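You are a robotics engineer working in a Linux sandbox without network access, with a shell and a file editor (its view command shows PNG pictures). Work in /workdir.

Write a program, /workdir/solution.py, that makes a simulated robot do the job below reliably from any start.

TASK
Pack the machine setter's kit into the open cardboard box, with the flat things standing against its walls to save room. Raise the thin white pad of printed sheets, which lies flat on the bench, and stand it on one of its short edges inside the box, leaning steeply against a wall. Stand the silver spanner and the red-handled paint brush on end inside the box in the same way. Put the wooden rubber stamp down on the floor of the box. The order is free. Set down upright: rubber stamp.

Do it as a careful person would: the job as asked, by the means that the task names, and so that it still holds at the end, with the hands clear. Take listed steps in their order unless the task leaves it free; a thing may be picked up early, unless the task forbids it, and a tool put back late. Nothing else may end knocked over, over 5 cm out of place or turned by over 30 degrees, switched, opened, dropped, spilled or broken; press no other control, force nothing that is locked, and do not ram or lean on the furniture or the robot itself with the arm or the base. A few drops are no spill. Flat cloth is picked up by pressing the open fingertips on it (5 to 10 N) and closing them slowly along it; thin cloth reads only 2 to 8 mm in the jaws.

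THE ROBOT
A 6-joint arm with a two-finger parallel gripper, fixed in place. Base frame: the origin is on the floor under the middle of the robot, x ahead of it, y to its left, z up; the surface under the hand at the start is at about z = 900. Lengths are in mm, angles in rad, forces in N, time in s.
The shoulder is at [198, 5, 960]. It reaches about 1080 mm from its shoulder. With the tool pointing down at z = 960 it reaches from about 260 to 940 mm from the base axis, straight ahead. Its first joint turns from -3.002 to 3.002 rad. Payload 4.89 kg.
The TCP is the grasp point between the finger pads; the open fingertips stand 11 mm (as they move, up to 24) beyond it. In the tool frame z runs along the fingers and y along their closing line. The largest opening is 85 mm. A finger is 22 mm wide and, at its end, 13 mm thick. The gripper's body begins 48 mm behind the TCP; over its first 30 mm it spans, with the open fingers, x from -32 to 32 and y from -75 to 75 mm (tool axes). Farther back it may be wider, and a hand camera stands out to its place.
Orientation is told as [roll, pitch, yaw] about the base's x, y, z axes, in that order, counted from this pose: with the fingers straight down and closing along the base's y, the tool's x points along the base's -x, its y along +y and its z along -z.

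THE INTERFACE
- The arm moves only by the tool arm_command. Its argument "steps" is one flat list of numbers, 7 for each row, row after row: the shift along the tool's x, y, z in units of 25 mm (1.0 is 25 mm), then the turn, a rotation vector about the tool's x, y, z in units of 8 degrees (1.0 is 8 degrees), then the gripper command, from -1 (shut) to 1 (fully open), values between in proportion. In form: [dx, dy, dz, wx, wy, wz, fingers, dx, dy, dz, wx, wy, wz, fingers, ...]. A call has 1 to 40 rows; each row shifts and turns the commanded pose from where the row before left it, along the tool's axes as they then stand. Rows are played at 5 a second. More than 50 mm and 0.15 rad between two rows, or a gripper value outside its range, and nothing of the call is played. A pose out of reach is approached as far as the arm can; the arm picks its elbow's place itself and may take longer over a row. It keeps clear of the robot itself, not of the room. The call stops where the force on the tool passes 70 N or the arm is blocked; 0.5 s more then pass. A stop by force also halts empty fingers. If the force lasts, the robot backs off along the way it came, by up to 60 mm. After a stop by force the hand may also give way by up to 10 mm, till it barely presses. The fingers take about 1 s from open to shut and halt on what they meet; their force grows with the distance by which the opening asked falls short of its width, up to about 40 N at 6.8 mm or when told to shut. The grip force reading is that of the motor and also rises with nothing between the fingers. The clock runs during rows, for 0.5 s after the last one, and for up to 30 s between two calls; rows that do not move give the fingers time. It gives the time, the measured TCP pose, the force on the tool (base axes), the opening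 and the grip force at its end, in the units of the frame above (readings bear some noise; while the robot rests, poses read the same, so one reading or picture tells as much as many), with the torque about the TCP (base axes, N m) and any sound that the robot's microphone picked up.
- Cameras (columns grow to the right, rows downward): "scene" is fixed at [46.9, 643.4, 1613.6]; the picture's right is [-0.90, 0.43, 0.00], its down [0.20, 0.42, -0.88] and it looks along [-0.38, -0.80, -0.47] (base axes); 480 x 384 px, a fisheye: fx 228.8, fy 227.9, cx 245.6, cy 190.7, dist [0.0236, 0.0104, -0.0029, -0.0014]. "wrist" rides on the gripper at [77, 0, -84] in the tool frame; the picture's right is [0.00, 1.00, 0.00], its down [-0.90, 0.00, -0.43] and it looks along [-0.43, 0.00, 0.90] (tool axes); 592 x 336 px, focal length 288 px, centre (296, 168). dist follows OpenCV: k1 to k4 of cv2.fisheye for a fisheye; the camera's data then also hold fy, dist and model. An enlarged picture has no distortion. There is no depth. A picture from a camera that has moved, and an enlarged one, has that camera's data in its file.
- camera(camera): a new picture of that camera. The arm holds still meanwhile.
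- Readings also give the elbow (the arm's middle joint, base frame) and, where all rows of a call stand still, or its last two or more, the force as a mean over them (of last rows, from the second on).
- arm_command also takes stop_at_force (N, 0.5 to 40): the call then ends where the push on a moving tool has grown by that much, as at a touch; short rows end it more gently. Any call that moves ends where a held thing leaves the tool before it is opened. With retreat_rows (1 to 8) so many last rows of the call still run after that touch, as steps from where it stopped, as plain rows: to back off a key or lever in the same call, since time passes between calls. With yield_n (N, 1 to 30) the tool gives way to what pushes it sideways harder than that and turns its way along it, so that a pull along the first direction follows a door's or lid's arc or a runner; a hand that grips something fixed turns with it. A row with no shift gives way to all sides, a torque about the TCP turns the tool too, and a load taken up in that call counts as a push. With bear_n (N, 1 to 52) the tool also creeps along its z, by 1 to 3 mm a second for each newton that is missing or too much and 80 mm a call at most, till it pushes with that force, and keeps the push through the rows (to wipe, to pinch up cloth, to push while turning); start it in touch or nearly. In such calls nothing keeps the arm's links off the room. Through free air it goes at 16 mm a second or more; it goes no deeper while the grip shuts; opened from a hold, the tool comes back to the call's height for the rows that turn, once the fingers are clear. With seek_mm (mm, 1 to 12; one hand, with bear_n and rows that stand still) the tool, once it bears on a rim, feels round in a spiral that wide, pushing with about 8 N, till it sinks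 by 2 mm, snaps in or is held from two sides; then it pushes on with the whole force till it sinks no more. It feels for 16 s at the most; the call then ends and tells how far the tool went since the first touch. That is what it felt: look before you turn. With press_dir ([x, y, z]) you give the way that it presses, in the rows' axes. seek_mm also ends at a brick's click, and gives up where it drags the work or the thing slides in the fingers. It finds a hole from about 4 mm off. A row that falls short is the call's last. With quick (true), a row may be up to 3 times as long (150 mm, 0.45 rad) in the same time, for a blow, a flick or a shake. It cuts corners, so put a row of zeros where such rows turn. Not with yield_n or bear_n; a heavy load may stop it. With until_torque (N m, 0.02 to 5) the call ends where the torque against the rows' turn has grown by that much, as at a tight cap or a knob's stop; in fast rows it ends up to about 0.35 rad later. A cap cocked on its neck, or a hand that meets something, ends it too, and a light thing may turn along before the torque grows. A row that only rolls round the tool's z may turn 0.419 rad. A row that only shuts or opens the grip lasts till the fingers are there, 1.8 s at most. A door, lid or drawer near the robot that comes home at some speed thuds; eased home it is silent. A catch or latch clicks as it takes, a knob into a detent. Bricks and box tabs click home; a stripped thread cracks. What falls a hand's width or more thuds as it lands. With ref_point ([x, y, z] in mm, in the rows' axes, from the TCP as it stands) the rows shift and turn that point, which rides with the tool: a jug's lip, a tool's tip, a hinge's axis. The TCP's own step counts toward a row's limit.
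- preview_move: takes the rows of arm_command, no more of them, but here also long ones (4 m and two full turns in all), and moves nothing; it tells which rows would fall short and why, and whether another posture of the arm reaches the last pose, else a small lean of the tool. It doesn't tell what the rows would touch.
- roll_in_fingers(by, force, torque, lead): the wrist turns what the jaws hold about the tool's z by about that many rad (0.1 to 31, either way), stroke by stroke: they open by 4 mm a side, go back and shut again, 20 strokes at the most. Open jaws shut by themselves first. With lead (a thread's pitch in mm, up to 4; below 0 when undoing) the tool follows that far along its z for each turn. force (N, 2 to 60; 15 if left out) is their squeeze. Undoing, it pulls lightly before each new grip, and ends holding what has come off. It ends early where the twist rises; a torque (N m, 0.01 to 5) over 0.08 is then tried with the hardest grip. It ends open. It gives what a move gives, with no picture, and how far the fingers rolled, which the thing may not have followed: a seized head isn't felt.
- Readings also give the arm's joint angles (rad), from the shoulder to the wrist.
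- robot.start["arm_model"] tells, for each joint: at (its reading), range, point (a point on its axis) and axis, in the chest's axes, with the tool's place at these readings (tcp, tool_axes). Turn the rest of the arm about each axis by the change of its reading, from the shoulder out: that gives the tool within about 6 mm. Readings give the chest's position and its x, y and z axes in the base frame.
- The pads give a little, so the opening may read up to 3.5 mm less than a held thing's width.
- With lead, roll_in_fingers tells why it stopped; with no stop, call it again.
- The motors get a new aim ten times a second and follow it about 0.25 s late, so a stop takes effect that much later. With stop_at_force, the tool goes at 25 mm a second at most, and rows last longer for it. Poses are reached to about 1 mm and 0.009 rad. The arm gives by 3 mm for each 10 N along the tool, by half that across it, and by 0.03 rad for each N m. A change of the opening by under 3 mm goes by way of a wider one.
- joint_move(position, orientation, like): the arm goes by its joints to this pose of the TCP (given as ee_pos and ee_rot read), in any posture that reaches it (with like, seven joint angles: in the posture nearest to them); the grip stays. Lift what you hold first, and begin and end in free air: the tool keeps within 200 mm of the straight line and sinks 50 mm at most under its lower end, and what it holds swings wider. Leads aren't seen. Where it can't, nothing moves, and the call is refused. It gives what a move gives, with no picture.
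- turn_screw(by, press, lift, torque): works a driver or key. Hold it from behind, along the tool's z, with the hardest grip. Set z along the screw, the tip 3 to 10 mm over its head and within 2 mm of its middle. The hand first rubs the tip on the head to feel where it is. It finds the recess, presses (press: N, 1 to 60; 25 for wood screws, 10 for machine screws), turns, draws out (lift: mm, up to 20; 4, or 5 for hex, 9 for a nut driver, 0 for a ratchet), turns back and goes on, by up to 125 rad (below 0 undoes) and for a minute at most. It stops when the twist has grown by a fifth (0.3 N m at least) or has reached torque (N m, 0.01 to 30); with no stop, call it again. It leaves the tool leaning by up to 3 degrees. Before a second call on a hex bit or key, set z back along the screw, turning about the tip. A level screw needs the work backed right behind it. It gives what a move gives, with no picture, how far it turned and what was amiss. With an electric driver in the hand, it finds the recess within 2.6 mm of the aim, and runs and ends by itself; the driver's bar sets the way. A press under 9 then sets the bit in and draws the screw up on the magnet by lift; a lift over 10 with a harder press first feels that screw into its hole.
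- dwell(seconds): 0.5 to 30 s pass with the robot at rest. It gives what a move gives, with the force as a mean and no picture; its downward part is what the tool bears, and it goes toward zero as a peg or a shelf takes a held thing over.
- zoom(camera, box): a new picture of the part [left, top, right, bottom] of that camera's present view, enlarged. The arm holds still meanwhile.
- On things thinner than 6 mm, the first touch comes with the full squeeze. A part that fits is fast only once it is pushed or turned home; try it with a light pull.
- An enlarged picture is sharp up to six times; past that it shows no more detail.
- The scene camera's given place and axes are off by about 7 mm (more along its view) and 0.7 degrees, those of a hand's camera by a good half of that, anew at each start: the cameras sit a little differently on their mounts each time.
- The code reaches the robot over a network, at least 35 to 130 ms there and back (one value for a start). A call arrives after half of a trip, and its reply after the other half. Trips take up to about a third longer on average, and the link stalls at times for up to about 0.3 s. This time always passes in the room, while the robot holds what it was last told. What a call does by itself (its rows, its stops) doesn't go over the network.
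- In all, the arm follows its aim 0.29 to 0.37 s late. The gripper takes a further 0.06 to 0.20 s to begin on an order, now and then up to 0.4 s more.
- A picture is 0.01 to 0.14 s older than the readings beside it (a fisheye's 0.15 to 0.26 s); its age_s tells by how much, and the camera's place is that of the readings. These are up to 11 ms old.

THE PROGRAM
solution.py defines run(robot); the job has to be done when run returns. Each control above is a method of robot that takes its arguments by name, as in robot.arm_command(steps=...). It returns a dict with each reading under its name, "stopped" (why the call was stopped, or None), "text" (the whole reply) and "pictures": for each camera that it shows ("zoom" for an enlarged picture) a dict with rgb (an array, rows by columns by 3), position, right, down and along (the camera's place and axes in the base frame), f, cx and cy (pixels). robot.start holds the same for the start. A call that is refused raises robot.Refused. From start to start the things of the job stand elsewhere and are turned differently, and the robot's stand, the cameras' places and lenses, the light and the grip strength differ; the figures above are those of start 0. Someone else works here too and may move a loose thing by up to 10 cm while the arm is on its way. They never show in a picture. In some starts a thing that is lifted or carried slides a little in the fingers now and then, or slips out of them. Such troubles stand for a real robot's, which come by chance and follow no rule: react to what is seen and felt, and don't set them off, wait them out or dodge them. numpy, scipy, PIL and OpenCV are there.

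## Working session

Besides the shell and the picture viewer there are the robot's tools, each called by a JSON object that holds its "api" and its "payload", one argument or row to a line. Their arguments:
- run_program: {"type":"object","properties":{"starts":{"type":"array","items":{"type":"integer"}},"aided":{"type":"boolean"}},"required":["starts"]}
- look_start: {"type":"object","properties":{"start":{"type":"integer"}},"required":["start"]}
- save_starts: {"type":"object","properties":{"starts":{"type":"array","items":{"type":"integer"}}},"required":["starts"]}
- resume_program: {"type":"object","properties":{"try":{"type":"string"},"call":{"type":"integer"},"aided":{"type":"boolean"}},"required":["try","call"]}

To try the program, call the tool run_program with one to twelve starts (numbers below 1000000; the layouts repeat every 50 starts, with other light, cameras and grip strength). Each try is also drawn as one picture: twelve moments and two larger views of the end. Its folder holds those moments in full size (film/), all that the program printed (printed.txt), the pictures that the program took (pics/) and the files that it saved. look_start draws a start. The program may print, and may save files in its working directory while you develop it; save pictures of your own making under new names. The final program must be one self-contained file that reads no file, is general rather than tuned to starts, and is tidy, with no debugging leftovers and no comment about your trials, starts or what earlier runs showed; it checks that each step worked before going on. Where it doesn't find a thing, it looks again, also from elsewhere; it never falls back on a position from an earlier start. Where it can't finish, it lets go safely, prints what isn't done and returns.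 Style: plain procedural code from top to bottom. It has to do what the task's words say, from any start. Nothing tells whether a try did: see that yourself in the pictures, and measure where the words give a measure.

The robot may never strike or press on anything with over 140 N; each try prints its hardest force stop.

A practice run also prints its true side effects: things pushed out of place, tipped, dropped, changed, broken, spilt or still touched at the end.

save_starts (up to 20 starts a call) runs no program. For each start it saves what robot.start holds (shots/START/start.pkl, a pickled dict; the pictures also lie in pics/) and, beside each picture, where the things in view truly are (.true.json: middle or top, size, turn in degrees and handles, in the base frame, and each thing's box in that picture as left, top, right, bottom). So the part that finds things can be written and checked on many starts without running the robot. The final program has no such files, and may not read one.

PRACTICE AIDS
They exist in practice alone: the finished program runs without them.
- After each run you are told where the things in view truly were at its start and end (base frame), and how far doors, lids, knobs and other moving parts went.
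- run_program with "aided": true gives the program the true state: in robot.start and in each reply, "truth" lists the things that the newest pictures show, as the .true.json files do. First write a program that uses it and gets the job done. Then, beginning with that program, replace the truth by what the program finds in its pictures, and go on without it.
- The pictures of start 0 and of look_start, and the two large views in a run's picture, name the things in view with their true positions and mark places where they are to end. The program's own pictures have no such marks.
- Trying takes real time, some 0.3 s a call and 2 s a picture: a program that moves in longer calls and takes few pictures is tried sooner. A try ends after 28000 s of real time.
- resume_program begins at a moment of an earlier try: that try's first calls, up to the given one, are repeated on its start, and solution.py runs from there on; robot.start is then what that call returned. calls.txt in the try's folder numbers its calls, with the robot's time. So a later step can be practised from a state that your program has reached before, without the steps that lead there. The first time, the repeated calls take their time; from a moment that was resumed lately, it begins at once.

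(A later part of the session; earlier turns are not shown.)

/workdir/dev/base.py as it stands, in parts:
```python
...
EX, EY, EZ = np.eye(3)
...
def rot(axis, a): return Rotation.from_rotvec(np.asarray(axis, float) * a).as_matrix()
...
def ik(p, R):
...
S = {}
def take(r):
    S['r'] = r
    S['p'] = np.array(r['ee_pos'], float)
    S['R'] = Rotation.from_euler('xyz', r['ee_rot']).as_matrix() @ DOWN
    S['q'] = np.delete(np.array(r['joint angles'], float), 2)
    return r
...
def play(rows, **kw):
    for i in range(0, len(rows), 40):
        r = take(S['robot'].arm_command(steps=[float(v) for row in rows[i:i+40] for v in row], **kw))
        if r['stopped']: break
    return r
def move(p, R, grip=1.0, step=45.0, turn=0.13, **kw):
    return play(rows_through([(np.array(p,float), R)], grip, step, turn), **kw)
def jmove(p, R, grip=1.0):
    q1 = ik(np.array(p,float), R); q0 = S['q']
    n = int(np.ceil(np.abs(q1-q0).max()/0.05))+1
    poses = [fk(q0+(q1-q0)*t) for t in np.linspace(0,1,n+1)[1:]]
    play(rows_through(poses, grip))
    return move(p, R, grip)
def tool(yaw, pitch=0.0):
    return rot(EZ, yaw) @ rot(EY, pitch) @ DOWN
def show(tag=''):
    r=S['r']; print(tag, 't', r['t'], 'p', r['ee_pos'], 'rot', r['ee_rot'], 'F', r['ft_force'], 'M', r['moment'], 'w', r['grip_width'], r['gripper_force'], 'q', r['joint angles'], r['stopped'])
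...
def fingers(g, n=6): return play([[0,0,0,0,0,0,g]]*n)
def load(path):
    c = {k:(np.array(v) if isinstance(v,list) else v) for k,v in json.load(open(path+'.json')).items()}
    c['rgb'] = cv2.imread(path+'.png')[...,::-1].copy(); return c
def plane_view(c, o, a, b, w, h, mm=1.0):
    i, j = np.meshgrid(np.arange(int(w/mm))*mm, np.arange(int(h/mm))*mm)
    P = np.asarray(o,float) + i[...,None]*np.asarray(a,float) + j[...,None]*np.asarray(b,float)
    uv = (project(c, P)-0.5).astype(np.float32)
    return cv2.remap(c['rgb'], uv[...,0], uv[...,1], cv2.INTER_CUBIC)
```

{"api": "run_program", "payload": {
  "starts": [0,5,9,17,22,2],
  "aided": true
}}

```text
start 0: the program ran to its end; ended at 54 s after 22 calls; force stops 0; side effects: none; picture: runs/008_start0/film.png
truly, at the start (base frame, mm): pad of moulding recipe sheets middle [565.0, -149.0, 903.0], turned -154.0 degrees; open cardboard box middle [399.0, -501.0, 1000.0], turned 125.0 degrees; paint brush middle [703.0, -59.0, 908.0], turned 128.0 degrees; rubber stamp middle [202.0, -706.0, 939.0], turned -163.0 degrees; carton top [398.0, -504.0, 906.0], turned 125.0 degrees; cup lid middle [351.0, -782.0, 1004.0], turned -130.0 degrees
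truly, at the end (base frame, mm): pad of moulding recipe sheets middle [565.0, -149.0, 903.0], turned -154.0 degrees; open cardboard box middle [399.0, -501.0, 1000.0], turned 125.0 degrees; paint brush middle [703.0, -59.0, 908.0], turned 128.0 degrees; rubber stamp middle [202.0, -706.0, 939.0], turned -163.0 degrees; carton top [398.0, -504.0, 906.0], turned 125.0 degrees
truly, parts that move: tester ram slides from 0 (shut) to 58 (open) mm: 0 at the start, 0 to 0 on the way, 0 at the end; kitchen scale tare button slides from 0 (shut) to 2 (open) mm: -0 at the start, -0 to -0 on the way, -0 at the end; green test key slides from 0 (shut) to 3 (open) mm: -0 at the start, -0 to -0 on the way, -0 at the end; blue air valve turns from 0 (shut) to 90 (open) degrees: 0 at the start, 0 to 0 on the way, 0 at the end; top drawer slides from 0 (shut) to 360 (open) mm: 0 at the start, 0 to 0 on the way, 0 at the end
edge 197 -45.0 403

start 5: the program ran to its end; ended at 50 s after 23 calls; force stops 0; side effects: none; picture: runs/008_start5/film.png
truly, at the start (base frame, mm): pad of moulding recipe sheets middle [393.0, 352.0, 903.0], turned 12.0 degrees; open cardboard box middle [460.0, -73.0, 1000.0], turned -166.0 degrees; spanner middle [415.0, 782.0, 904.0], turned 42.0 degrees; paint brush middle [594.0, 400.0, 908.0], turned -44.0 degrees; rubber stamp middle [360.0, -635.0, 939.0], turned 132.0 degrees; carton top [463.0, -75.0, 906.0], turned -166.0 degrees
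truly, at the end (base frame, mm): pad of moulding recipe sheets middle [393.0, 352.0, 903.0], turned 12.0 degrees; open cardboard box middle [460.0, -73.0, 1000.0], turned -166.0 degrees; spanner middle [415.0, 782.0, 904.0], turned 42.0 degrees; paint brush middle [594.0, 400.0, 908.0], turned -44.0 degrees; rubber stamp middle [360.0, -635.0, 939.0], turned 132.0 degrees; carton top [463.0, -75.0, 906.0], turned -166.0 degrees; plastic cup middle [609.0, 170.0, 953.0], turned -105.0 degrees
truly, parts that move: blue find part key slides from 0 (shut) to 3 (open) mm: -0 at the start, -0 to -0 on the way, -0 at the end; black forward key slides from 0 (shut) to 3 (open) mm: -0 at the start, -0 to -0 on the way, -0 at the end; yellow reset key slides from 0 (shut) to 3 (open) mm: -0 at the start, -0 to -0 on the way, -0 at the end; white back key slides from 0 (shut) to 3 (open) mm: -0 at the start, -0 to -0 on the way, -0 at the end; feed handwheel turns from 0 (shut) to 360 (open) degrees: -0 at the start, -0 to -0 on the way, -0 at the end; tester ram slides from 0 (shut) to 58 (open) mm: 0 at the start, 0 to 0 on the way, 0 at the end; kitchen scale tare button slides from 0 (shut) to 2 (open) mm: -0 at the start, -0 to -0 on the way, -0 at the end; green test key slides from 0 (shut) to 3 (open) mm: -0 at the start, -0 to -0 on the way, -0 at the end
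edge 299 0.0 335

start 9: the program ran to its end; ended at 52 s after 22 calls; force stops 0; side effects: none; picture: runs/008_start9/film.png
truly, at the start (base frame, mm): pad of moulding recipe sheets middle [285.0, 594.0, 903.0], turned 84.0 degrees; open cardboard box middle [548.0, 421.0, 1000.0], turned 59.0 degrees; spanner middle [90.0, 912.0, 904.0], turned -136.0 degrees; paint brush middle [-19.0, 792.0, 908.0], turned -42.0 degrees; rubber stamp middle [1006.0, 288.0, 939.0], turned 139.0 degrees
truly, at the end (base frame, mm): pad of moulding recipe sheets middle [285.0, 594.0, 903.0], turned 84.0 degrees; open cardboard box middle [548.0, 421.0, 1000.0], turned 59.0 degrees; spanner middle [90.0, 912.0, 904.0], turned -136.0 degrees; paint brush middle [-19.0, 792.0, 908.0], turned -42.0 degrees; rubber stamp middle [1006.0, 288.0, 939.0], turned 139.0 degrees; carton top [545.0, 421.0, 906.0], turned 59.0 degrees
truly, parts that move: feed handwheel turns from 0 (shut) to 360 (open) degrees: -0 at the start, -0 to -0 on the way, -0 at the end; tester ram slides from 0 (shut) to 58 (open) mm: 0 at the start, 0 to 0 on the way, 0 at the end; kitchen scale tare button slides from 0 (shut) to 2 (open) mm: -0 at the start, -0 to -0 on the way, -0 at the end; top drawer slides from 0 (shut) to 360 (open) mm: 0 at the start, 0 to 0 on the way, 0 at the end; green test key slides from 0 (shut) to 3 (open) mm: -0 at the start, -0 to -0 on the way, -0 at the end; blue air valve turns from 0 (shut) to 90 (open) degrees: 0 at the start, 0 to 0 on the way, 0 at the end
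edge 208 45.0 403

start 17: the program ran to its end; ended at 53 s after 23 calls; force stops 0; side effects: none; picture: runs/008_start17/film.png
truly, at the start (base frame, mm): pad of moulding recipe sheets middle [521.0, -27.0, 903.0], turned 133.0 degrees; open cardboard box middle [253.0, -406.0, 1000.0], turned -44.0 degrees; spanner middle [879.0, 231.0, 904.0], turned 77.0 degrees; paint brush middle [773.0, -104.0, 908.0], turned -27.0 degrees; rubber stamp middle [122.0, -957.0, 939.0], turned 142.0 degrees; plastic cup middle [516.0, -346.0, 953.0], turned -150.0 degrees; cracked cup middle [633.0, -350.0, 953.0], turned -130.0 degrees
truly, at the end (base frame, mm): pad of moulding recipe sheets middle [521.0, -27.0, 903.0], turned 133.0 degrees; open cardboard box middle [253.0, -406.0, 1000.0], turned -44.0 degrees; spanner middle [879.0, 231.0, 904.0], turned 77.0 degrees; paint brush middle [773.0, -104.0, 908.0], turned -27.0 degrees; rubber stamp middle [122.0, -957.0, 939.0], turned 142.0 degrees; carton top [253.0, -403.0, 906.0], turned -44.0 degrees; plastic cup middle [516.0, -346.0, 953.0], turned -150.0 degrees; cup lid middle [163.0, -665.0, 1004.0], turned -130.0 degrees
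truly, parts that move: feed handwheel turns from 0 (shut) to 360 (open) degrees: -0 at the start, -0 to -0 on the way, -0 at the end; tester ram slides from 0 (shut) to 58 (open) mm: 0 at the start, 0 to 0 on the way, 0 at the end; kitchen scale tare button slides from 0 (shut) to 2 (open) mm: -0 at the start, -0 to -0 on the way, -0 at the end; blue air valve turns from 0 (shut) to 90 (open) degrees: 0 at the start, 0 to 0 on the way, 0 at the end; green test key slides from 0 (shut) to 3 (open) mm: -0 at the start, -0 to -0 on the way, -0 at the end
edge 217 -45.0 327

start 22: the program ran to its end; ended at 55 s after 23 calls; force stops 0; side effects: none; picture: runs/008_start22/film.png
truly, at the start (base frame, mm): pad of moulding recipe sheets middle [555.0, -49.0, 903.0], turned -1.0 degrees; open cardboard box middle [328.0, -353.0, 1000.0], turned 148.0 degrees; spanner middle [832.0, 173.0, 904.0], turned -30.0 degrees; paint brush middle [662.0, 68.0, 908.0], turned -56.0 degrees; rubber stamp middle [77.0, -556.0, 939.0], turned -46.0 degrees; carton top [328.0, -356.0, 906.0], turned 148.0 degrees
truly, at the end (base frame, mm): pad of moulding recipe sheets middle [555.0, -49.0, 903.0], turned -1.0 degrees; open cardboard box middle [328.0, -353.0, 1000.0], turned 148.0 degrees; paint brush middle [662.0, 68.0, 908.0], turned -56.0 degrees; rubber stamp middle [77.0, -556.0, 939.0], turned -46.0 degrees; carton top [328.0, -356.0, 906.0], turned 148.0 degrees; cup lid middle [273.0, -660.0, 1004.0], turned -130.0 degrees
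truly, parts that move: feed handwheel turns from 0 (shut) to 360 (open) degrees: -0 at the start, -0 to -0 on the way, -0 at the end; tester ram slides from 0 (shut) to 58 (open) mm: 0 at the start, 0 to 0 on the way, 0 at the end; kitchen scale tare button slides from 0 (shut) to 2 (open) mm: -0 at the start, -0 to -0 on the way, -0 at the end; green test key slides from 0 (shut) to 3 (open) mm: -0 at the start, -0 to -0 on the way, -0 at the end; blue air valve turns from 0 (shut) to 90 (open) degrees: 0 at the start, 0 to 0 on the way, 0 at the end
edge 255 -45.0 331

start 2: the program ran to its end; ended at 49 s after 23 calls; force stops 0; side effects: none; picture: runs/008_start2/film.png
truly, at the start (base frame, mm): pad of moulding recipe sheets middle [432.0, 195.0, 903.0], turned 62.0 degrees; open cardboard box middle [542.0, -59.0, 1000.0], turned -165.0 degrees; spanner middle [424.0, 726.0, 904.0], turned 62.0 degrees; paint brush middle [630.0, 607.0, 908.0], turned 10.0 degrees; rubber stamp middle [528.0, -596.0, 939.0], turned -150.0 degrees; carton top [545.0, -61.0, 906.0], turned -165.0 degrees
truly, at the end (base frame, mm): pad of moulding recipe sheets middle [432.0, 195.0, 903.0], turned 62.0 degrees; open cardboard box middle [542.0, -59.0, 1000.0], turned -165.0 degrees; spanner middle [424.0, 726.0, 904.0], turned 62.0 degrees; paint brush middle [630.0, 607.0, 908.0], turned 10.0 degrees; rubber stamp middle [528.0, -596.0, 939.0], turned -150.0 degrees; carton top [545.0, -61.0, 906.0], turned -165.0 degrees
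truly, parts that move: white back key slides from 0 (shut) to 3 (open) mm: -0 at the start, -0 to -0 on the way, -0 at the end; tester ram slides from 0 (shut) to 58 (open) mm: 0 at the start, 0 to 0 on the way, 0 at the end; green test key slides from 0 (shut) to 3 (open) mm: -0 at the start, -0 to -0 on the way, -0 at the end; kitchen scale tare button slides from 0 (shut) to 2 (open) mm: -0 at the start, -0 to -0 on the way, -0 at the end; blue air valve turns from 0 (shut) to 90 (open) degrees: 0 at the start, 0 to 0 on the way, 0 at the end
edge 465 -0.5 331
```

```bash
ls /workdir/runs
```

```text
002_start1
005_start1
006_start1
007_start13
008_start0
008_start17
008_start2
008_start22
008_start5
008_start9
```

```bash
cd /workdir/dev; cat > cal.py <<'E'
from base import *
from scipy.optimize import least_squares
import time
def fixed(c, R, x):
    """picture c with the mount correction x (shift in tool axes, turn in tool axes)"""
    T = R @ Rotation.from_rotvec(x[3:]).as_matrix() @ R.T
    return dict(c, position=c['position'] + R @ x[:3], right=T @ c['right'], down=T @ c['down'], along=T @ c['along'])
def rays(c, uv):
    uv=np.asarray(uv,float)
    return c['along']+((uv[...,0]-c['cx'])/c['f'])[...,None]*c['right']+((uv[...,1]-c['cy'])/c['f'])[...,None]*c['down']
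def on_plane(c, uv, z):
    d=rays(c,uv); return c['position']+d*((z-c['position'][2])/d[...,2])[...,None]
def meet(a, b, ua, ub):
    da, db = rays(a, ua), rays(b, ub)
    da /= np.linalg.norm(da,axis=1)[:,None]; db /= np.linalg.norm(db,axis=1)[:,None]
    n = np.cross(da, db); s = np.linalg.norm(n,axis=1); t = b['position']-a['position']
    ta = np.einsum('ij,ij->i', np.cross(t, db), n)/s**2; tb = np.einsum('ij,ij->i', np.cross(t, da), n)/s**2
    return (n @ t)/s/np.hypot(ta,tb)*a['f'], a['position']+da*ta[:,None], s
def calibrate(views, verbose=False):
    sift = cv2.SIFT_create(1500, contrastThreshold=0.02, enable_precise_upscale=True)
    feats=[]
    for c in views:
        g = cv2.cvtColor(c['rgb'], cv2.COLOR_RGB2GRAY)
        m = np.full(g.shape,255,np.uint8)
        if c['tag']=='start': m[215:]=0
        else: m[195:,250:342]=0; m[260:,175:417]=0
        k,d = sift.detectAndCompute(g,m); feats.append((np.array([p.pt for p in k])+0.5,d))
    pairs=[]
    for i in range(len(views)):
        for j in range(i):
            if np.linalg.norm(views[i]['position']-views[j]['position'])<60: continue
            ms=[m for m,n in cv2.BFMatcher().knnMatch(feats[i][1],feats[j][1],k=2) if m.distance<0.8*n.distance]
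            if len(ms)<5: continue
            ua=feats[i][0][[m.queryIdx for m in ms]]; ub=feats[j][0][[m.trainIdx for m in ms]]
            e,P,s=meet(views[i],views[j],ua,ub); ok=(abs(e)<8)&(P[:,2]>500)&(P[:,2]<1200)&(s>0.08)
            if ok.sum()>=4: pairs.append((i,j,ua[ok],ub[ok]))
    def res(x):
        v=[fixed(c,c['R'],x*[1,1,1,.002,.002,.002]) for c in views]
        return np.concatenate([meet(v[i],v[j],ua,ub)[0] for i,j,ua,ub in pairs]+[x*0.3/4])
    x=np.zeros(6)
    for sc in (2,0.7,0.3): r=least_squares(res,x,loss='cauchy',f_scale=sc); x=r.x
    e=res(x); 
    if verbose:
        C=np.linalg.inv(r.jac.T@r.jac)*0.3**2
        print('n',len(e),'inl',(abs(e)<0.7).sum(),'med',np.median(abs(e)).round(2),'x',x.round(2),'sd',np.sqrt(np.diag(C)).round(2))
    return x*[1,1,1,.002,.002,.002]
if __name__=='__main__':
    np.set_printoptions(precision=3, suppress=True, linewidth=200)
    ims=[]
    for s in (0,5,9,17,22,2):
        a,d,views=pickle.load(open(f'../runs/008_start{s}/sv.pkl','rb'))
        t=time.time(); x=calibrate(views,True)
        print('   given',[ (c['R'].T@(c['position']-c['p'])).round(1) for c in views[:3]], time.time()-t)
        views=[fixed(c,c['R'],x) for c in views]; A=rot(EZ,a)
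        pickle.dump((a,d,views),open(f'sv{s}.pkl','wb'))
        acc=0;w=0
        truth={t['name']:t for c in views for t in c['truth']}
        for c in views[2:6]:
            o=A@[d-50,-750,904]; im=plane_view(c,o,A@EY,A@EX,1750,600,1.4).astype(float)
            c2=dict(c,rgb=np.full_like(c['rgb'],255)); c2['rgb'][195:,250:342]=0; c2['rgb'][260:,175:417]=0
            m=plane_view(c2,o,A@EY,A@EX,1750,600,1.4)>250
            u=(A.T@c['position'])[1]; wt=np.exp(-((np.arange(im.shape[1])*1.4-750-u)/60)**2*0.3)[None,:,None]*m
            acc=acc+im*wt; w=w+wt
        im=np.ascontiguousarray((acc/(w+1e-200)).astype(np.uint8))
        for n,t in truth.items():
            if 'centre' in t and t['centre'][2]<950:
                B=rot(EZ,np.radians(t['yaw'])); P=np.array([t['centre']+B@[i*t['size'][0]/2,j*t['size'][1]/2,0] for i,j in ((1,1),(1,-1),(-1,-1),(-1,1))])
                P=(P-o)@A; cv2.polylines(im,[np.int32(P[:,[1,0]]/1.4*16)],True,(0,255,0),1,cv2.LINE_AA,4)
        ims.append(im)
    cv2.imwrite('v.png',np.vstack(ims[:4])[...,::-1])
E
python3 cal.py
```

```text
n 396 inl 308 med 0.17 x [-3.89  3.99 -5.73  1.28  1.52 -0.42] sd [0.48 0.61 1.02 0.52 0.58 0.25]
   given [array([ 77.2,  -1.1, -85.5]), array([ 77.7,  -1.5, -85.1]), array([ 76.2,  -1.3, -85.7])] 1.6420493125915527Traceback (most recent call last):
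  File "/workdir/dev/cal.py", line 67, in <module>
    B=rot(EZ,np.radians(t['yaw'])); P=np.array([t['centre']+B@[i*t['size'][0]/2,j*t['size'][1]/2,0] for i,j in ((1,1),(1,-1),(-1,-1),(-1,1))])
                        ~^^^^^^^
KeyError: 'yaw'
```

View /workdir/dev/v.png

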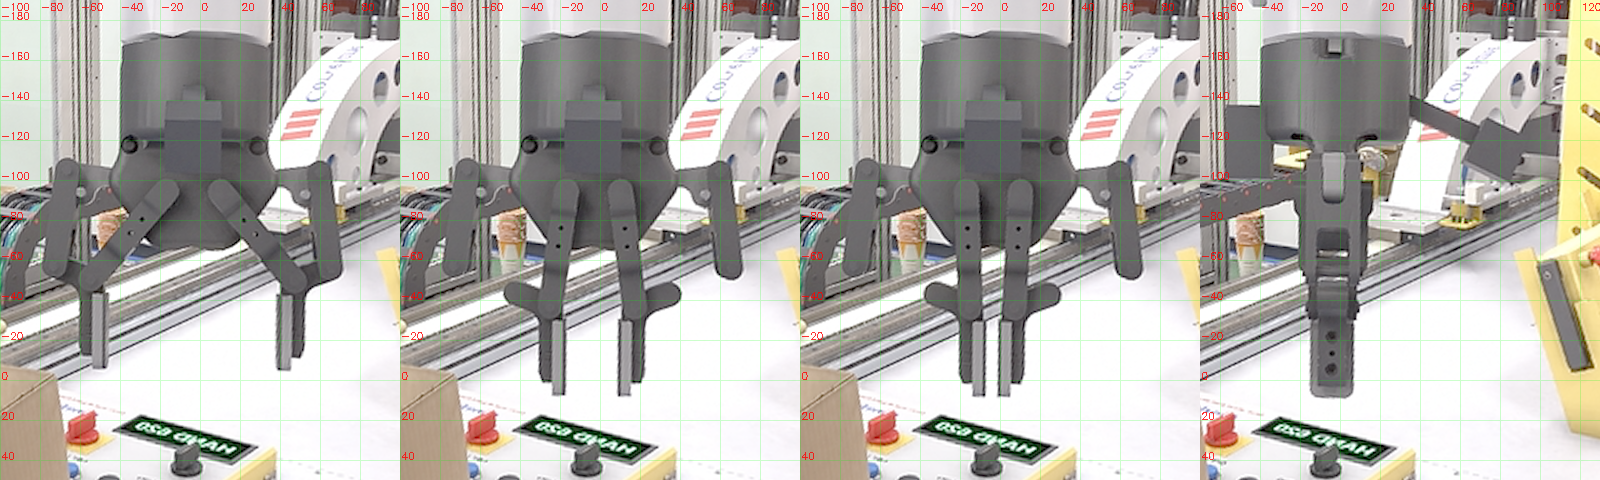

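```bash
cd /workdir/dev; sed -i "s/if 'centre' in t and t\['centre'\]\[2\]<950/if 'centre' in t and 'yaw' in t and t['centre'][2]<950/" cal.py; rm v.png; python3 cal.py
```

```text
n 396 inl 308 med 0.17 x [-3.89  3.99 -5.73  1.28  1.52 -0.42] sd [0.48 0.61 1.02 0.52 0.58 0.25]
   given [array([ 77.2,  -1.1, -85.5]), array([ 77.7,  -1.5, -85.1]), array([ 76.2,  -1.3, -85.7])] 2.1704041957855225
n 454 inl 328 med 0.24 x [ 1.58 -1.43  2.75  1.92  3.67 -1.28] sd [0.71 0.53 0.63 0.42 0.72 0.17]
   given [array([ 76.2,   0.8, -85.4]), array([ 76.2,   0.9, -85.4]), array([ 76.1,   0.8, -85.5])] 1.5539138317108154
n 256 inl 184 med 0.27 x [-0.19  1.85  5.35  0.34 -0.51  1.15] sd [0.71 0.64 1.67 0.51 0.73 0.41]
   given [array([ 75.5,   0. , -85.2]), array([ 76. ,   0.3, -85.8]), array([ 76.2,  -1.1, -85.6])] 1.3476674556732178
n 332 inl 242 med 0.21 x [-1.03 -0.91  2.03  0.56  0.04  2.19] sd [0.73 0.41 0.75 0.37 0.81 0.2 ]
   given [array([ 77.5,  -0.4, -85.2]), array([ 77.9,  -0.6, -85. ]), array([ 77. ,  -1. , -85.1])] 1.3675274848937988
n 607 inl 468 med 0.2 x [ 1.86  3.96  7.03 -0.25 -5.43  0.4 ] sd [0.45 0.37 0.68 0.32 0.47 0.14]
   given [array([ 76.8,  -1.2, -85.2]), array([ 77.2,  -1.4, -85.6]), array([ 76. ,  -0.6, -85.8])] 1.9909348487854004
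n 664 inl 520 med 0.14 x [-2.58  3.24  5.23  1.36  3.14 -2.64] sd [0.73 0.39 0.37 0.35 0.73 0.15]
   given [array([ 75.4,   0.5, -85.4]), array([ 76. ,   0.4, -86.1]), array([ 75.7,   0.2, -86.1])] 1.4059195518493652
```

View /workdir/dev/v.png

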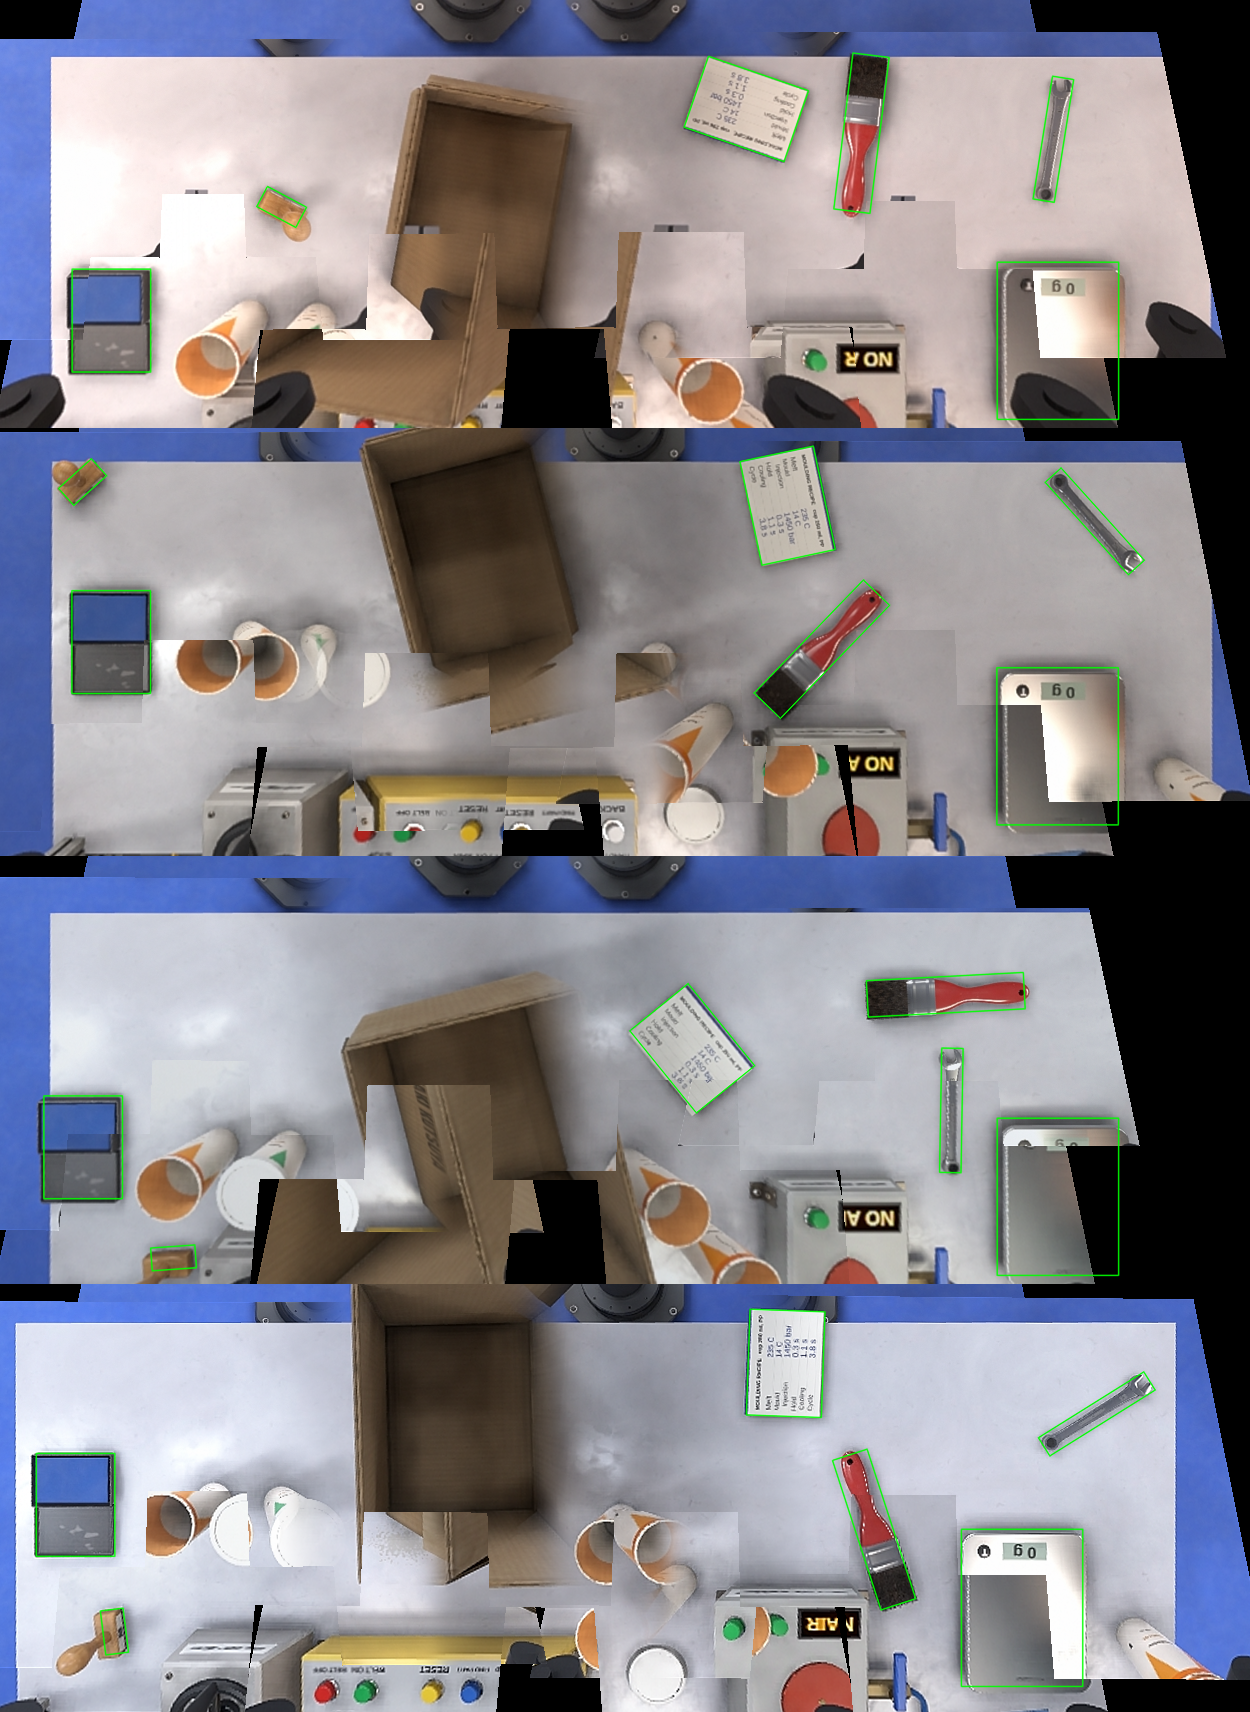

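```bash
cd /workdir/dev; cat > t2.py <<'E'
from base import *
for s in range(50):
    th={}
    for c in ['scene','wrist']:
        for t in json.load(open(f'../shots/{s}/pics/000_{c}.true.json'))['things']: th[t['name']]=t
    b=th.get('open cardboard box'); az=np.degrees(np.arctan2(b['centre'][1],b['centre'][0])) if b else np.nan
    a=45*round((az+5)/45) if b else 0
    o=f'{s:2d} a{a:4d} '
    for n in ('open cardboard box','pad of moulding recipe sheets','spanner','paint brush','rubber stamp'):
        if n in th:
            t=th[n]; P=rot(EZ,np.radians(-a))@t['centre']; o+=f"|{P[0]:4.0f},{P[1]:4.0f} y{(t['yaw']-a+180)%360-180:4.0f} r{np.hypot(t['centre'][0]-60,t['centre'][1]):4.0f}"
        else: o+='|'+' '*21
    print(o)
E
python3 t2.py
```

```text
 0 a -45 | 636, -72 y 170 r 605| 505, 294 y-109 r 527|                     | 539, 455 y 173 r 646| 642,-356 y-118 r 720
 1 a   0 | 617, -19 y 160 r 557| 509, 265 y -11 r 521| 449, 602 y -45 r 717| 593, 541 y-104 r 759| 543,-596 y -71 r 767
 2 a   0 | 542, -59 y-165 r 486| 432, 195 y  62 r 420| 424, 726 y  62 r 812| 630, 607 y  10 r 833| 528,-596 y-150 r 758
 3 a -45 | 694, -57 y 166 r 659| 617, 192 y  71 r 593| 559, 839 y 134 r 949| 686, 559 y   4 r 825| 615,-520 y-136 r 803
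 4 a   0 | 535,  26 y  83 r 476| 509, 373 y 136 r 584| 419, 673 y  93 r 763| 653, 590 y  -6 r 837| 498,-537 y  17 r 693
 5 a   0 | 460, -73 y-166 r 407| 393, 352 y  12 r 485| 415, 782 y  42 r 859| 594, 400 y -44 r 667| 360,-635 y 132 r 702
 6 a -45 | 497, -45 y 177 r 463| 471, 314 y 135 r 507| 499, 894 y 152 r 966| 457, 576 y-152 r 676| 555,-520 y  68 r 761
 7 a -45 | 625,-103 y   0 r 601| 532, 147 y 157 r 500| 577, 767 y  96 r 900| 492, 470 y -90 r 620| 616,-530 y  74 r 810
 8 a   0 | 535,-108 y  18 r 487| 460, 155 y  46 r 429| 414, 664 y-178 r 752| 419, 385 y  12 r 526| 392,-562 y 112 r 653
 9 a  45 | 685, -90 y  14 r 645| 622, 218 y  39 r 635| 709, 581 y 179 r 912| 547, 573 y -87 r 796| 915,-508 y  94 r 989
10 a   0 | 543,  -3 y   0 r 483| 441, 452 y 105 r 591| 495, 773 y -67 r 887| 658, 489 y -66 r 772| 447,-474 y-120 r 612
11 a -45 | 712, -18 y  94 r 672| 549, 247 y -52 r 546| 577, 641 y  13 r 802| 665, 526 y -10 r 788| 646,-419 y-149 r 760
12 a   0 | 549,-129 y -10 r 506| 467, 181 y 132 r 445| 455, 765 y -63 r 861| 589, 398 y-160 r 662| 386,-607 y -54 r 689
13 a   0 | 603, -16 y -12 r 543| 505, 292 y -41 r 532| 468, 648 y -31 r 766| 524, 477 y 178 r 665| 479,-523 y  55 r 670
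14 a -45 | 497, -37 y -94 r 462| 469, 400 y 169 r 556| 427, 809 y 126 r 858| 483, 590 y -12 r 703|                     
15 a -45 | 611,  27 y   1 r 569| 554, 389 y  31 r 618| 576, 762 y-101 r 896| 383, 541 y -82 r 603| 441,-445 y  64 r 630
16 a -45 | 591, -54 y 178 r 557| 438, 190 y 178 r 422| 515, 710 y 143 r 818| 530, 437 y-148 r 627|                     
17 a -45 | 466,-108 y   1 r 450| 387, 349 y 178 r 462| 458, 785 y 122 r 851| 620, 473 y  18 r 721| 763,-590 y-173 r 959
18 a   0 | 578,-161 y 176 r 542| 469, 267 y   1 r 488| 543, 731 y-173 r 876| 509, 547 y  21 r 708| 445,-497 y -86 r 629
19 a -45 | 600, -62 y -14 r 568| 504, 250 y-141 r 506| 588, 804 y -52 r 937| 532, 516 y  25 r 681| 510,-457 y  88 r 684
20 a -45 | 559,  18 y   6 r 517| 520, 331 y-126 r 558| 602, 837 y 131 r 971| 653, 565 y-118 r 803| 639,-233 y  91 r 657
21 a -45 | 721, -83 y   3 r 690| 510, 313 y 163 r 540| 629, 607 y -99 r 814| 600, 462 y   0 r 698| 680,-531 y -84 r 857
22 a -45 | 482, -18 y-167 r 443| 427, 358 y  44 r 497| 466, 711 y  15 r 791| 420, 516 y -11 r 606| 448,-339 y  -1 r 556
23 a   0 | 508, -14 y -21 r 448| 426, 265 y  98 r 452| 400, 902 y 112 r 964| 560, 394 y  83 r 637| 420,-569 y-138 r 673
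24 a -45 | 531, -50 y -93 r 497| 378, 330 y  96 r 442| 502, 751 y  68 r 845| 629, 560 y  99 r 783| 487,-281 y -84 r 550
25 a   0 | 570, -68 y  83 r 515| 451, 379 y 129 r 545| 504, 813 y -98 r 926| 640, 486 y 114 r 757|                     
26 a -45 | 575,-105 y  -3 r 553| 528, 289 y  33 r 545| 590, 825 y 128 r 956| 577, 605 y-107 r 776| 783,-529 y  11 r 936
27 a -45 | 544,  12 y  -3 r 502| 414, 307 y  77 r 456| 500, 904 y-143 r 976| 484, 630 y 112 r 735| 676,-286 y 144 r 713
28 a -45 | 547,  -3 y   0 r 507| 474, 350 y -90 r 530| 524, 815 y 173 r 911| 606, 436 y -84 r 688| 825,-541 y  22 r 976
29 a   0 | 660, -76 y  13 r 605| 501, 204 y  67 r 486| 486, 698 y -61 r 818| 655, 478 y-134 r 763| 538,-655 y-161 r 811
30 a   0 | 543, -53 y   0 r 486| 507, 162 y-156 r 475| 516, 722 y  10 r 854| 501, 377 y -86 r 580| 439,-594 y   0 r 705
31 a -45 | 537,-108 y   5 r 517| 515, 285 y 148 r 532| 599, 558 y 117 r 759| 418, 561 y -75 r 640|                     
32 a -45 | 638, -52 y   0 r 603| 556, 216 y 110 r 542| 597, 574 y-180 r 768| 602, 452 y   0 r 693| 687,-257 y 114 r 710
33 a   0 | 480, -94 y-170 r 430| 383, 158 y -89 r 360|                     | 571, 477 y  50 r 699| 387,-543 y-148 r 634
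34 a -45 | 530, -38 y 174 r 495| 451, 402 y-156 r 544| 561, 625 y  80 r 780| 643, 496 y  92 r 752|                     
35 a   0 | 507,-177 y -92 r 481| 462, 258 y 175 r 478|                     | 569, 466 y 148 r 690| 462,-504 y-129 r 645
36 a -45 | 694,-122 y   1 r 672| 655, 324 y -19 r 674| 515, 744 y  56 r 846| 655, 525 y   4 r 779| 553,-451 y  36 r 710
37 a   0 | 525, -99 y  81 r 475| 477, 206 y  50 r 465| 463, 616 y -38 r 736| 592, 461 y -24 r 704| 497,-627 y 178 r 764
38 a   0 | 566, -95 y  92 r 515| 483, 239 y-176 r 486| 504, 724 y  18 r 849| 580, 374 y  11 r 641| 439,-594 y 173 r 705
39 a -45 | 544, -13 y  -1 r 504| 454, 344 y 179 r 510| 447, 636 y-111 r 719| 655, 400 y-146 r 709| 491,-488 y  72 r 694
40 a -45 | 564, -16 y -76 r 525| 506, 267 y-113 r 515| 538, 609 y -95 r 753| 619, 434 y 169 r 697| 561,-484 y  96 r 739
41 a   0 | 610,-146 y-173 r 569| 516, 268 y -16 r 529| 452, 775 y -42 r 868| 598, 441 y -21 r 696| 483,-527 y 122 r 676
42 a -45 | 660, -28 y   7 r 621| 589, 378 y-152 r 642| 510, 837 y  35 r 921| 575, 648 y 109 r 807| 836,-421 y 123 r 919
43 a -45 | 713,-145 y-180 r 697| 624, 113 y-160 r 586| 507, 504 y -56 r 655| 710, 409 y  90 r 761| 596,-438 y-128 r 733
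44 a -45 | 653, -35 y 174 r 616| 525, 293 y 115 r 543| 507, 682 y  93 r 791| 680, 553 y 112 r 817| 573,-537 y-111 r 786
45 a -45 | 598, -45 y -93 r 563| 544, 267 y  13 r 550| 632, 628 y-110 r 831| 708, 364 y  73 r 739| 605,-293 y -54 r 655
46 a -45 | 663,-129 y  94 r 644| 551, 187 y -46 r 529| 465, 713 y-118 r 793| 655, 502 y 166 r 766|                     
47 a -45 | 663, -84 y  93 r 633| 606, 220 y  41 r 591| 510, 689 y-145 r 798| 663, 583 y  81 r 823| 710,-409 y -59 r 806
48 a -45 | 639, -33 y   1 r 601| 511, 331 y -66 r 550| 518, 884 y-179 r 966| 697, 367 y-102 r 730|                     
49 a -45 | 538,  -8 y  81 r 498| 470, 385 y 158 r 548| 416, 711 y -77 r 766| 575, 629 y  85 r 792| 748,-296 y -74 r 782
```

```bash
cd /workdir/dev; cat >> base.py <<'E'
def G(w): return float(np.clip(w/42.5-1,-1,1))
def ext(w): return np.sqrt(57.5**2-(w/2-5.5)**2)-33.3
def truth(pr=(), cam='wrist'):
    r=S['robot'].camera(camera=cam); T=S.setdefault('T',{})
    for t in r['truth']:
        T[t['name'].split()[-1]]=t
        if t['name'].split()[-1] in pr: print('   T',{k:v for k,v in t.items() if k not in('box','handles')})
    return T
def frame(z,y):
    z=np.asarray(z,float)/np.linalg.norm(z); y=np.asarray(y,float); y=y-z*(y@z); y/=np.linalg.norm(y)
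    return np.c_[np.cross(y,z),y,z]
def hd(deg): return np.array([np.cos(np.radians(deg)),np.sin(np.radians(deg)),0])
E
cat > x4.py <<'E'
def stand(name, end, at, width, thick, half, wall, tilt=40, lean=14):
    T=S['T']; t=T[name]; a=hd(t['yaw'])*end; c=np.array(t['centre'],float); c[2]=900
    th=np.radians(tilt); z=-a*np.sin(th)-EZ*np.cos(th); x=-a*np.cos(th)+EZ*np.sin(th)
    R=np.c_[x,np.cross(z,x),z]; op=width+25
    corner=c+a*at; p=corner-R@[-11,0,ext(op)]
    print(name,'ik',ik(p,R))
    jmove(p+[0,0,260],R,G(op)); move(p+[0,0,8],R,G(op))
    move(p-[0,0,8],R,G(op),step=1,stop_at_force=3); show('touch'); print(' corner z',(S['p']+S['R']@[-11,0,ext(op)])[2])
    move(S['p']+[0,0,0.7+(ext(width)-ext(op))*np.cos(th)],R,G(op)); show('up')
    fingers(-1,7); show('shut'); truth([name])
    p0,R0=S['p'],S['R']
    foot=R0.T@(c-a*half-p0); top=R0.T@(c+a*half-p0); B=R0.T@np.c_[a,np.cross(EZ,a),EZ]
    move(p0+[0,0,30],R,-1,step=10); show('lift'); truth([name])
    move(p0+[0,0,300],R,-1); truth([name])
    box=T['carton']; n=hd(box['yaw']+90*wall); W=np.array(box['top'])+n*box['size'][wall%2]/2
    l=np.radians(lean); up=EZ*np.cos(l)+n*np.sin(l); face=-n*np.cos(l)+EZ*np.sin(l)
    R=np.c_[up,np.cross(face,up),face]@B.T
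    F=W-n*(min(2*half*np.sin(l),194*np.tan(l))+3); p=F-R@foot
    print('ik',ik(p,R),ik(p+[0,0,215]-n*30,R))
    jmove(p+[0,0,215]-n*30,R,-1); show('over'); truth([name])
    move(p+[0,0,25]-n*30,R,-1,step=25); move(p+[0,0,8],R,-1,step=10); truth([name])
    move(p-[0,0,10],R,-1,step=1,stop_at_force=2); show('floor'); print(' dz',S['p']-p); truth([name,'box'])
    play([[0,0,0,0,0,0,G(width+g)] for g in (-3,0,3,6,9,12,15,15,15)]); show('open'); truth([name])
    move(S['p']-R[:,2]*50,R,G(width+15),step=10); truth([name]); move(S['p']+[0,0,150],R,G(width+15)); truth([name,'box'])
def run(robot):
    S['robot']=robot; take(robot.start); truth(cam='scene')
    jmove([520,-20,1330],tool(0,0.2),-1); truth(['carton'])
    stand('spanner',-1,53,13,6,87,0)
    stand('brush',-1,75,28,15,110,1)
    jmove([560,-20,1300],tool(0,0.3),-1); truth(['spanner','brush'])
E
cat base.py x4.py > ../solution.py
```

```text
(no output)
```

{"api": "run_program", "payload": {
  "starts": [1],
  "aided": true
}}

```text
start 1: the program crashed; ended at 52 s after 29 calls; force stops 0; side effects: none; picture: runs/009_start1/film.png
truly, at the start (base frame, mm): pad of moulding recipe sheets middle [509.0, 265.0, 903.0], turned -11.0 degrees; open cardboard box middle [617.0, -19.0, 1000.0], turned 160.0 degrees; spanner middle [449.0, 602.0, 904.0], turned -45.0 degrees; paint brush middle [593.0, 541.0, 908.0], turned -104.0 degrees; rubber stamp middle [543.0, -596.0, 939.0], turned -71.0 degrees
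truly, at the end (base frame, mm): pad of moulding recipe sheets middle [509.0, 265.0, 903.0], turned -11.0 degrees; open cardboard box middle [617.0, -19.0, 1000.0], turned 160.0 degrees; spanner middle [521.0, 15.0, 990.0], turned -24.0 degrees; paint brush middle [593.0, 541.0, 908.0], turned -104.0 degrees; rubber stamp middle [543.0, -596.0, 939.0], turned -71.0 degrees; cup lid middle [667.0, -255.0, 1004.0], turned -85.0 degrees; plastic cup middle [692.0, 220.0, 953.0], turned -105.0 degrees
truly, parts that move: top drawer slides from 0 (shut) to 360 (open) mm: 0 at the start, 0 to 0 on the way, 0 at the end; middle drawer slides from 0 (shut) to 360 (open) mm: 0 at the start, 0 to 0 on the way, 0 at the end; green test key slides from 0 (shut) to 3 (open) mm: -0 at the start, -0 to -0 on the way, -0 at the end; blue air valve turns from 0 (shut) to 90 (open) degrees: 0 at the start, 0 to 0 on the way, 0 at the end; kitchen scale tare button slides from 0 (shut) to 2 (open) mm: -0 at the start, -0 to -0 on the way, -0 at the end; red main switch turns from -90 (shut) to 0 (open) degrees: 0 at the start, 0 to 0 on the way, 0 at the end; black mode switch turns from 0 (shut) to 60 (open) degrees: 0 at the start, 0 to 0 on the way, 0 at the end; red emergency stop button slides from 0 (shut) to 6 (open) mm: 0 at the start, 0 to 0 on the way, 0 at the end
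 -1.0, 0.3] M [0.0, 0.01, -0.03] w 12.7 37.8 q [-0.279, 0.468, 0.0, 0.613, 0.457, 1.543, -3.063] None
   T {'name': 'spanner', 'centre': [551.0, 5.0, 1206.0], 'size': [174.0, 30.0, 9.0], 'yaw': -24.0, 'tilt': 76, 'foot_top_z': [1120.0, 1291.0]}
   T {'name': 'spanner', 'centre': [530.0, 12.0, 1015.0], 'size': [174.0, 30.0, 9.0], 'yaw': -24.0, 'tilt': 77, 'foot_top_z': [929.0, 1101.0]}
floor t 45.0 p [530.6, 11.6, 1054.7] rot [0.028, -0.625, 2.766] F [-0.3, 1.4, 0.8] M [0.0, 0.01, 0.01] w 12.7 37.7 q [-0.279, 0.291, 0.0, 1.428, 1.094, 1.543, -3.063] stopped in row 29: the force on the tool changed by as much as was asked; the commanded pose now lies on the row's line, as far along as the tool got
 dz [ 2.91513912  1.40521624 -0.36884401]
   T {'name': 'open cardboard box', 'centre': [617.0, -19.0, 1000.0], 'size': [308.0, 247.0, 200.0], 'yaw': 160.0, 'tilt': 0, 'foot_top_z': [900.0, 1100.0]}
   T {'name': 'spanner', 'centre': [524.0, 13.0, 991.0], 'size': [174.0, 30.0, 9.0], 'yaw': -24.0, 'tilt': 77, 'foot_top_z': [905.0, 1077.0]}
open t 48.9 p [530.6, 11.6, 1054.7] rot [0.028, -0.625, 2.766] F [1.1, -0.1, 0.7] M [-0.02, -0.02, -0.01] w 28.4 0.1 q [-0.279, 0.29, 0.0, 1.428, 1.094, 1.543, -3.063] None
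   T {'name': 'spanner', 'centre': [521.0, 15.0, 990.0], 'size': [174.0, 30.0, 9.0], 'yaw': -24.0, 'tilt': 75, 'foot_top_z': [905.0, 1076.0]}
   T {'name': 'spanner', 'centre': [521.0, 15.0, 990.0], 'size': [174.0, 30.0, 9.0], 'yaw': -24.0, 'tilt': 75, 'foot_top_z': [905.0, 1076.0]}
   T {'name': 'open cardboard box', 'centre': [617.0, -19.0, 1000.0], 'size': [308.0, 247.0, 200.0], 'yaw': 160.0, 'tilt': 0, 'foot_top_z': [900.0, 1100.0]}
   T {'name': 'spanner', 'centre': [521.0, 15.0, 990.0], 'size': [174.0, 30.0, 9.0], 'yaw': -24.0, 'tilt': 75, 'foot_top_z': [905.0, 1076.0]}
brush ik None
Traceback (most recent call last):
  File "solution.py", line 132, in run
    stand('brush',-1,75,28,15,110,1)
    ~~~~~^^^^^^^^^^^^^^^^^^^^^^^^^^^
  File "solution.py", line 110, in stand
    jmove(p+[0,0,260],R,G(op)); move(p+[0,0,8],R,G(op))
    ~~~~~^^^^^^^^^^^^^^^^^^^^^
  File "solution.py", line 62, in jmove
    n = int(np.ceil(np.abs(q1-q0).max()/0.05))+1
                           ~~^~~
TypeError: unsupported operand type(s) for -: 'NoneType' and 'float'
```

```bash
cd /workdir/dev; head -12 ../runs/009_start1/printed.txt | cut -c1-260
python3 - <<'E'
s=open('base.py').read()
s+='''
import builtins
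_log=[]
def print(*a):
    if not _log: _log.append(open('log.txt','w'))
    builtins.print(*a,file=_log[0],flush=True)
np.set_printoptions(precision=2, suppress=True, linewidth=200)
def show(tag=''):
    r=S['r']; print(tag, 't', r['t'], 'p', r['ee_pos'], 'F', r['ft_force'], 'M', r['moment'], 'w', r['grip_width'], r['gripper_force'], 'q', S['q'], (r['stopped'] or '')[:60])
def truth(pr=(), cam='wrist'):
    r=S['robot'].camera(camera=cam); T=S.setdefault('T',{})
    for t in r['truth']:
        k=t['name'].split()[-1]; T[k]=t
        if k in pr: print('   T',k,t.get('centre',t.get('top')),'yaw',t.get('yaw'),'tilt',t.get('tilt'),t.get('foot_top_z'))
    return T
'''
open('sim.py','w').write(s)
E
sed -i "s/    stand('spanner',-1,53,13,6,87,0)/    stand('spanner',-1,53,13,6,87,3)/; s/stand('brush',-1,75,28,15,110,1)/stand('brush',1,35,48,15,110,1)/" x4.py; cat sim.py x4.py > ../solution.py
```

```text
   T {'name': 'carton', 'top': [618.0, -22.0, 906.0], 'size': [261.0, 201.0], 'yaw': 160.0}
spanner ik [ 1.09550822  0.81106775  1.06586988  1.62626124  2.22954348 -1.17460045]
touch t 17.4 p [406.0, 644.1, 924.5] rot [0.0, 0.7, 2.358] F [-1.0, -0.3, 0.1] M [0.05, -0.03, 0.0] w 38.1 0.1 q [1.098, 0.812, 0.0, 1.066, 1.625, 2.231, -1.173] stopped in row 11: the force on the tool changed by as much as was asked; the commanded pose now l
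 corner z 900.1337137101208
up t 18.4 p [406.0, 644.1, 925.7] rot [0.002, 0.698, 2.358] F [-0.6, 0.3, 0.4] M [0.0, -0.01, -0.02] w 38.1 0.1 q [1.096, 0.81, 0.0, 1.065, 1.621, 2.229, -1.173] None
shut t 21.1 p [406.0, 644.1, 925.9] rot [0.002, 0.698, 2.358] F [0.0, 0.3, 0.5] M [-0.05, 0.0, 0.0] w 12.7 37.6 q [1.096, 0.81, 0.0, 1.063, 1.621, 2.229, -1.173] None
   T {'name': 'spanner', 'centre': [449.0, 602.0, 904.0], 'size': [174.0, 30.0, 9.0], 'yaw': -45.0, 'tilt': 1, 'foot_top_z': [898.0, 909.0]}
lift t 22.5 p [406.1, 643.3, 957.3] rot [0.0, 0.695, 2.349] F [0.1, -0.3, -0.5] M [0.04, 0.07, 0.01] w 12.7 37.9 q [1.094, 0.787, 0.0, 1.019, 1.552, 2.224, -1.166] None
   T {'name': 'spanner', 'centre': [449.0, 601.0, 935.0], 'size': [174.0, 30.0, 9.0], 'yaw': -45.0, 'tilt': 1, 'foot_top_z': [929.0, 941.0]}
   T {'name': 'spanner', 'centre': [449.0, 603.0, 1179.0], 'size': [174.0, 30.0, 9.0], 'yaw': -44.0, 'tilt': 1, 'foot_top_z': [1173.0, 1184.0]}
ik [-0.2877715   0.2838221   1.43662442  1.09285025  1.53561534 -3.09337244] [-0.29074837  0.46440669  0.61613899  0.45286672  1.53736346 -3.09578338]
over t 34.4 p [557.5, 4.0, 1269.4] rot [0.03, -0.623, 2.767] F [-0.7, -1.0, 0.3] M [0.0, 0.01, -0.03] w 12.7 37.8 q [-0.279, 0.468, 0.0, 0.613, 0.457, 1.543, -3.063] None
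```

{"api": "run_program", "payload": {
  "starts": [1],
  "aided": true
}}

```text
start 1: the program ran to its end; ended at 111 s after 60 calls; force stops 0; side effects: carton was pushed out of place; picture: runs/010_start1/film.png
truly, at the start (base frame, mm): pad of moulding recipe sheets middle [509.0, 265.0, 903.0], turned -11.0 degrees; open cardboard box middle [617.0, -19.0, 1000.0], turned 160.0 degrees; spanner middle [449.0, 602.0, 904.0], turned -45.0 degrees; paint brush middle [593.0, 541.0, 908.0], turned -104.0 degrees; rubber stamp middle [543.0, -596.0, 939.0], turned -71.0 degrees
truly, at the end (base frame, mm): pad of moulding recipe sheets middle [509.0, 265.0, 903.0], turned -11.0 degrees; open cardboard box middle [595.0, -77.0, 1000.0], turned 160.0 degrees; spanner middle [663.0, -26.0, 910.0], turned 170.0 degrees; paint brush middle [580.0, -118.0, 1003.0], turned -111.0 degrees; rubber stamp middle [543.0, -596.0, 939.0], turned -71.0 degrees; carton top [596.0, -80.0, 906.0], turned 160.0 degrees; cup lid middle [658.0, -272.0, 1006.0], turned -85.0 degrees; plastic cup middle [692.0, 220.0, 953.0], turned -105.0 degrees
truly, parts that move: top drawer slides from 0 (shut) to 360 (open) mm: 0 at the start, 0 to 0 on the way, 0 at the end; middle drawer slides from 0 (shut) to 360 (open) mm: 0 at the start, 0 to 0 on the way, 0 at the end; green test key slides from 0 (shut) to 3 (open) mm: -0 at the start, -0 to -0 on the way, -0 at the end; blue air valve turns from 0 (shut) to 90 (open) degrees: 0 at the start, 0 to 0 on the way, 0 at the end; kitchen scale tare button slides from 0 (shut) to 2 (open) mm: -0 at the start, -0 to -0 on the way, -0 at the end; red main switch turns from -90 (shut) to 0 (open) degrees: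 0 at the start, 0 to 0 on the way, 0 at the end; black mode switch turns from 0 (shut) to 60 (open) degrees: 0 at the start, 0 to 0 on the way, 0 at the end; red emergency stop button slides from 0 (shut) to 6 (open) mm: 0 at the start, 0 to 0 on the way, 0 at the end
```

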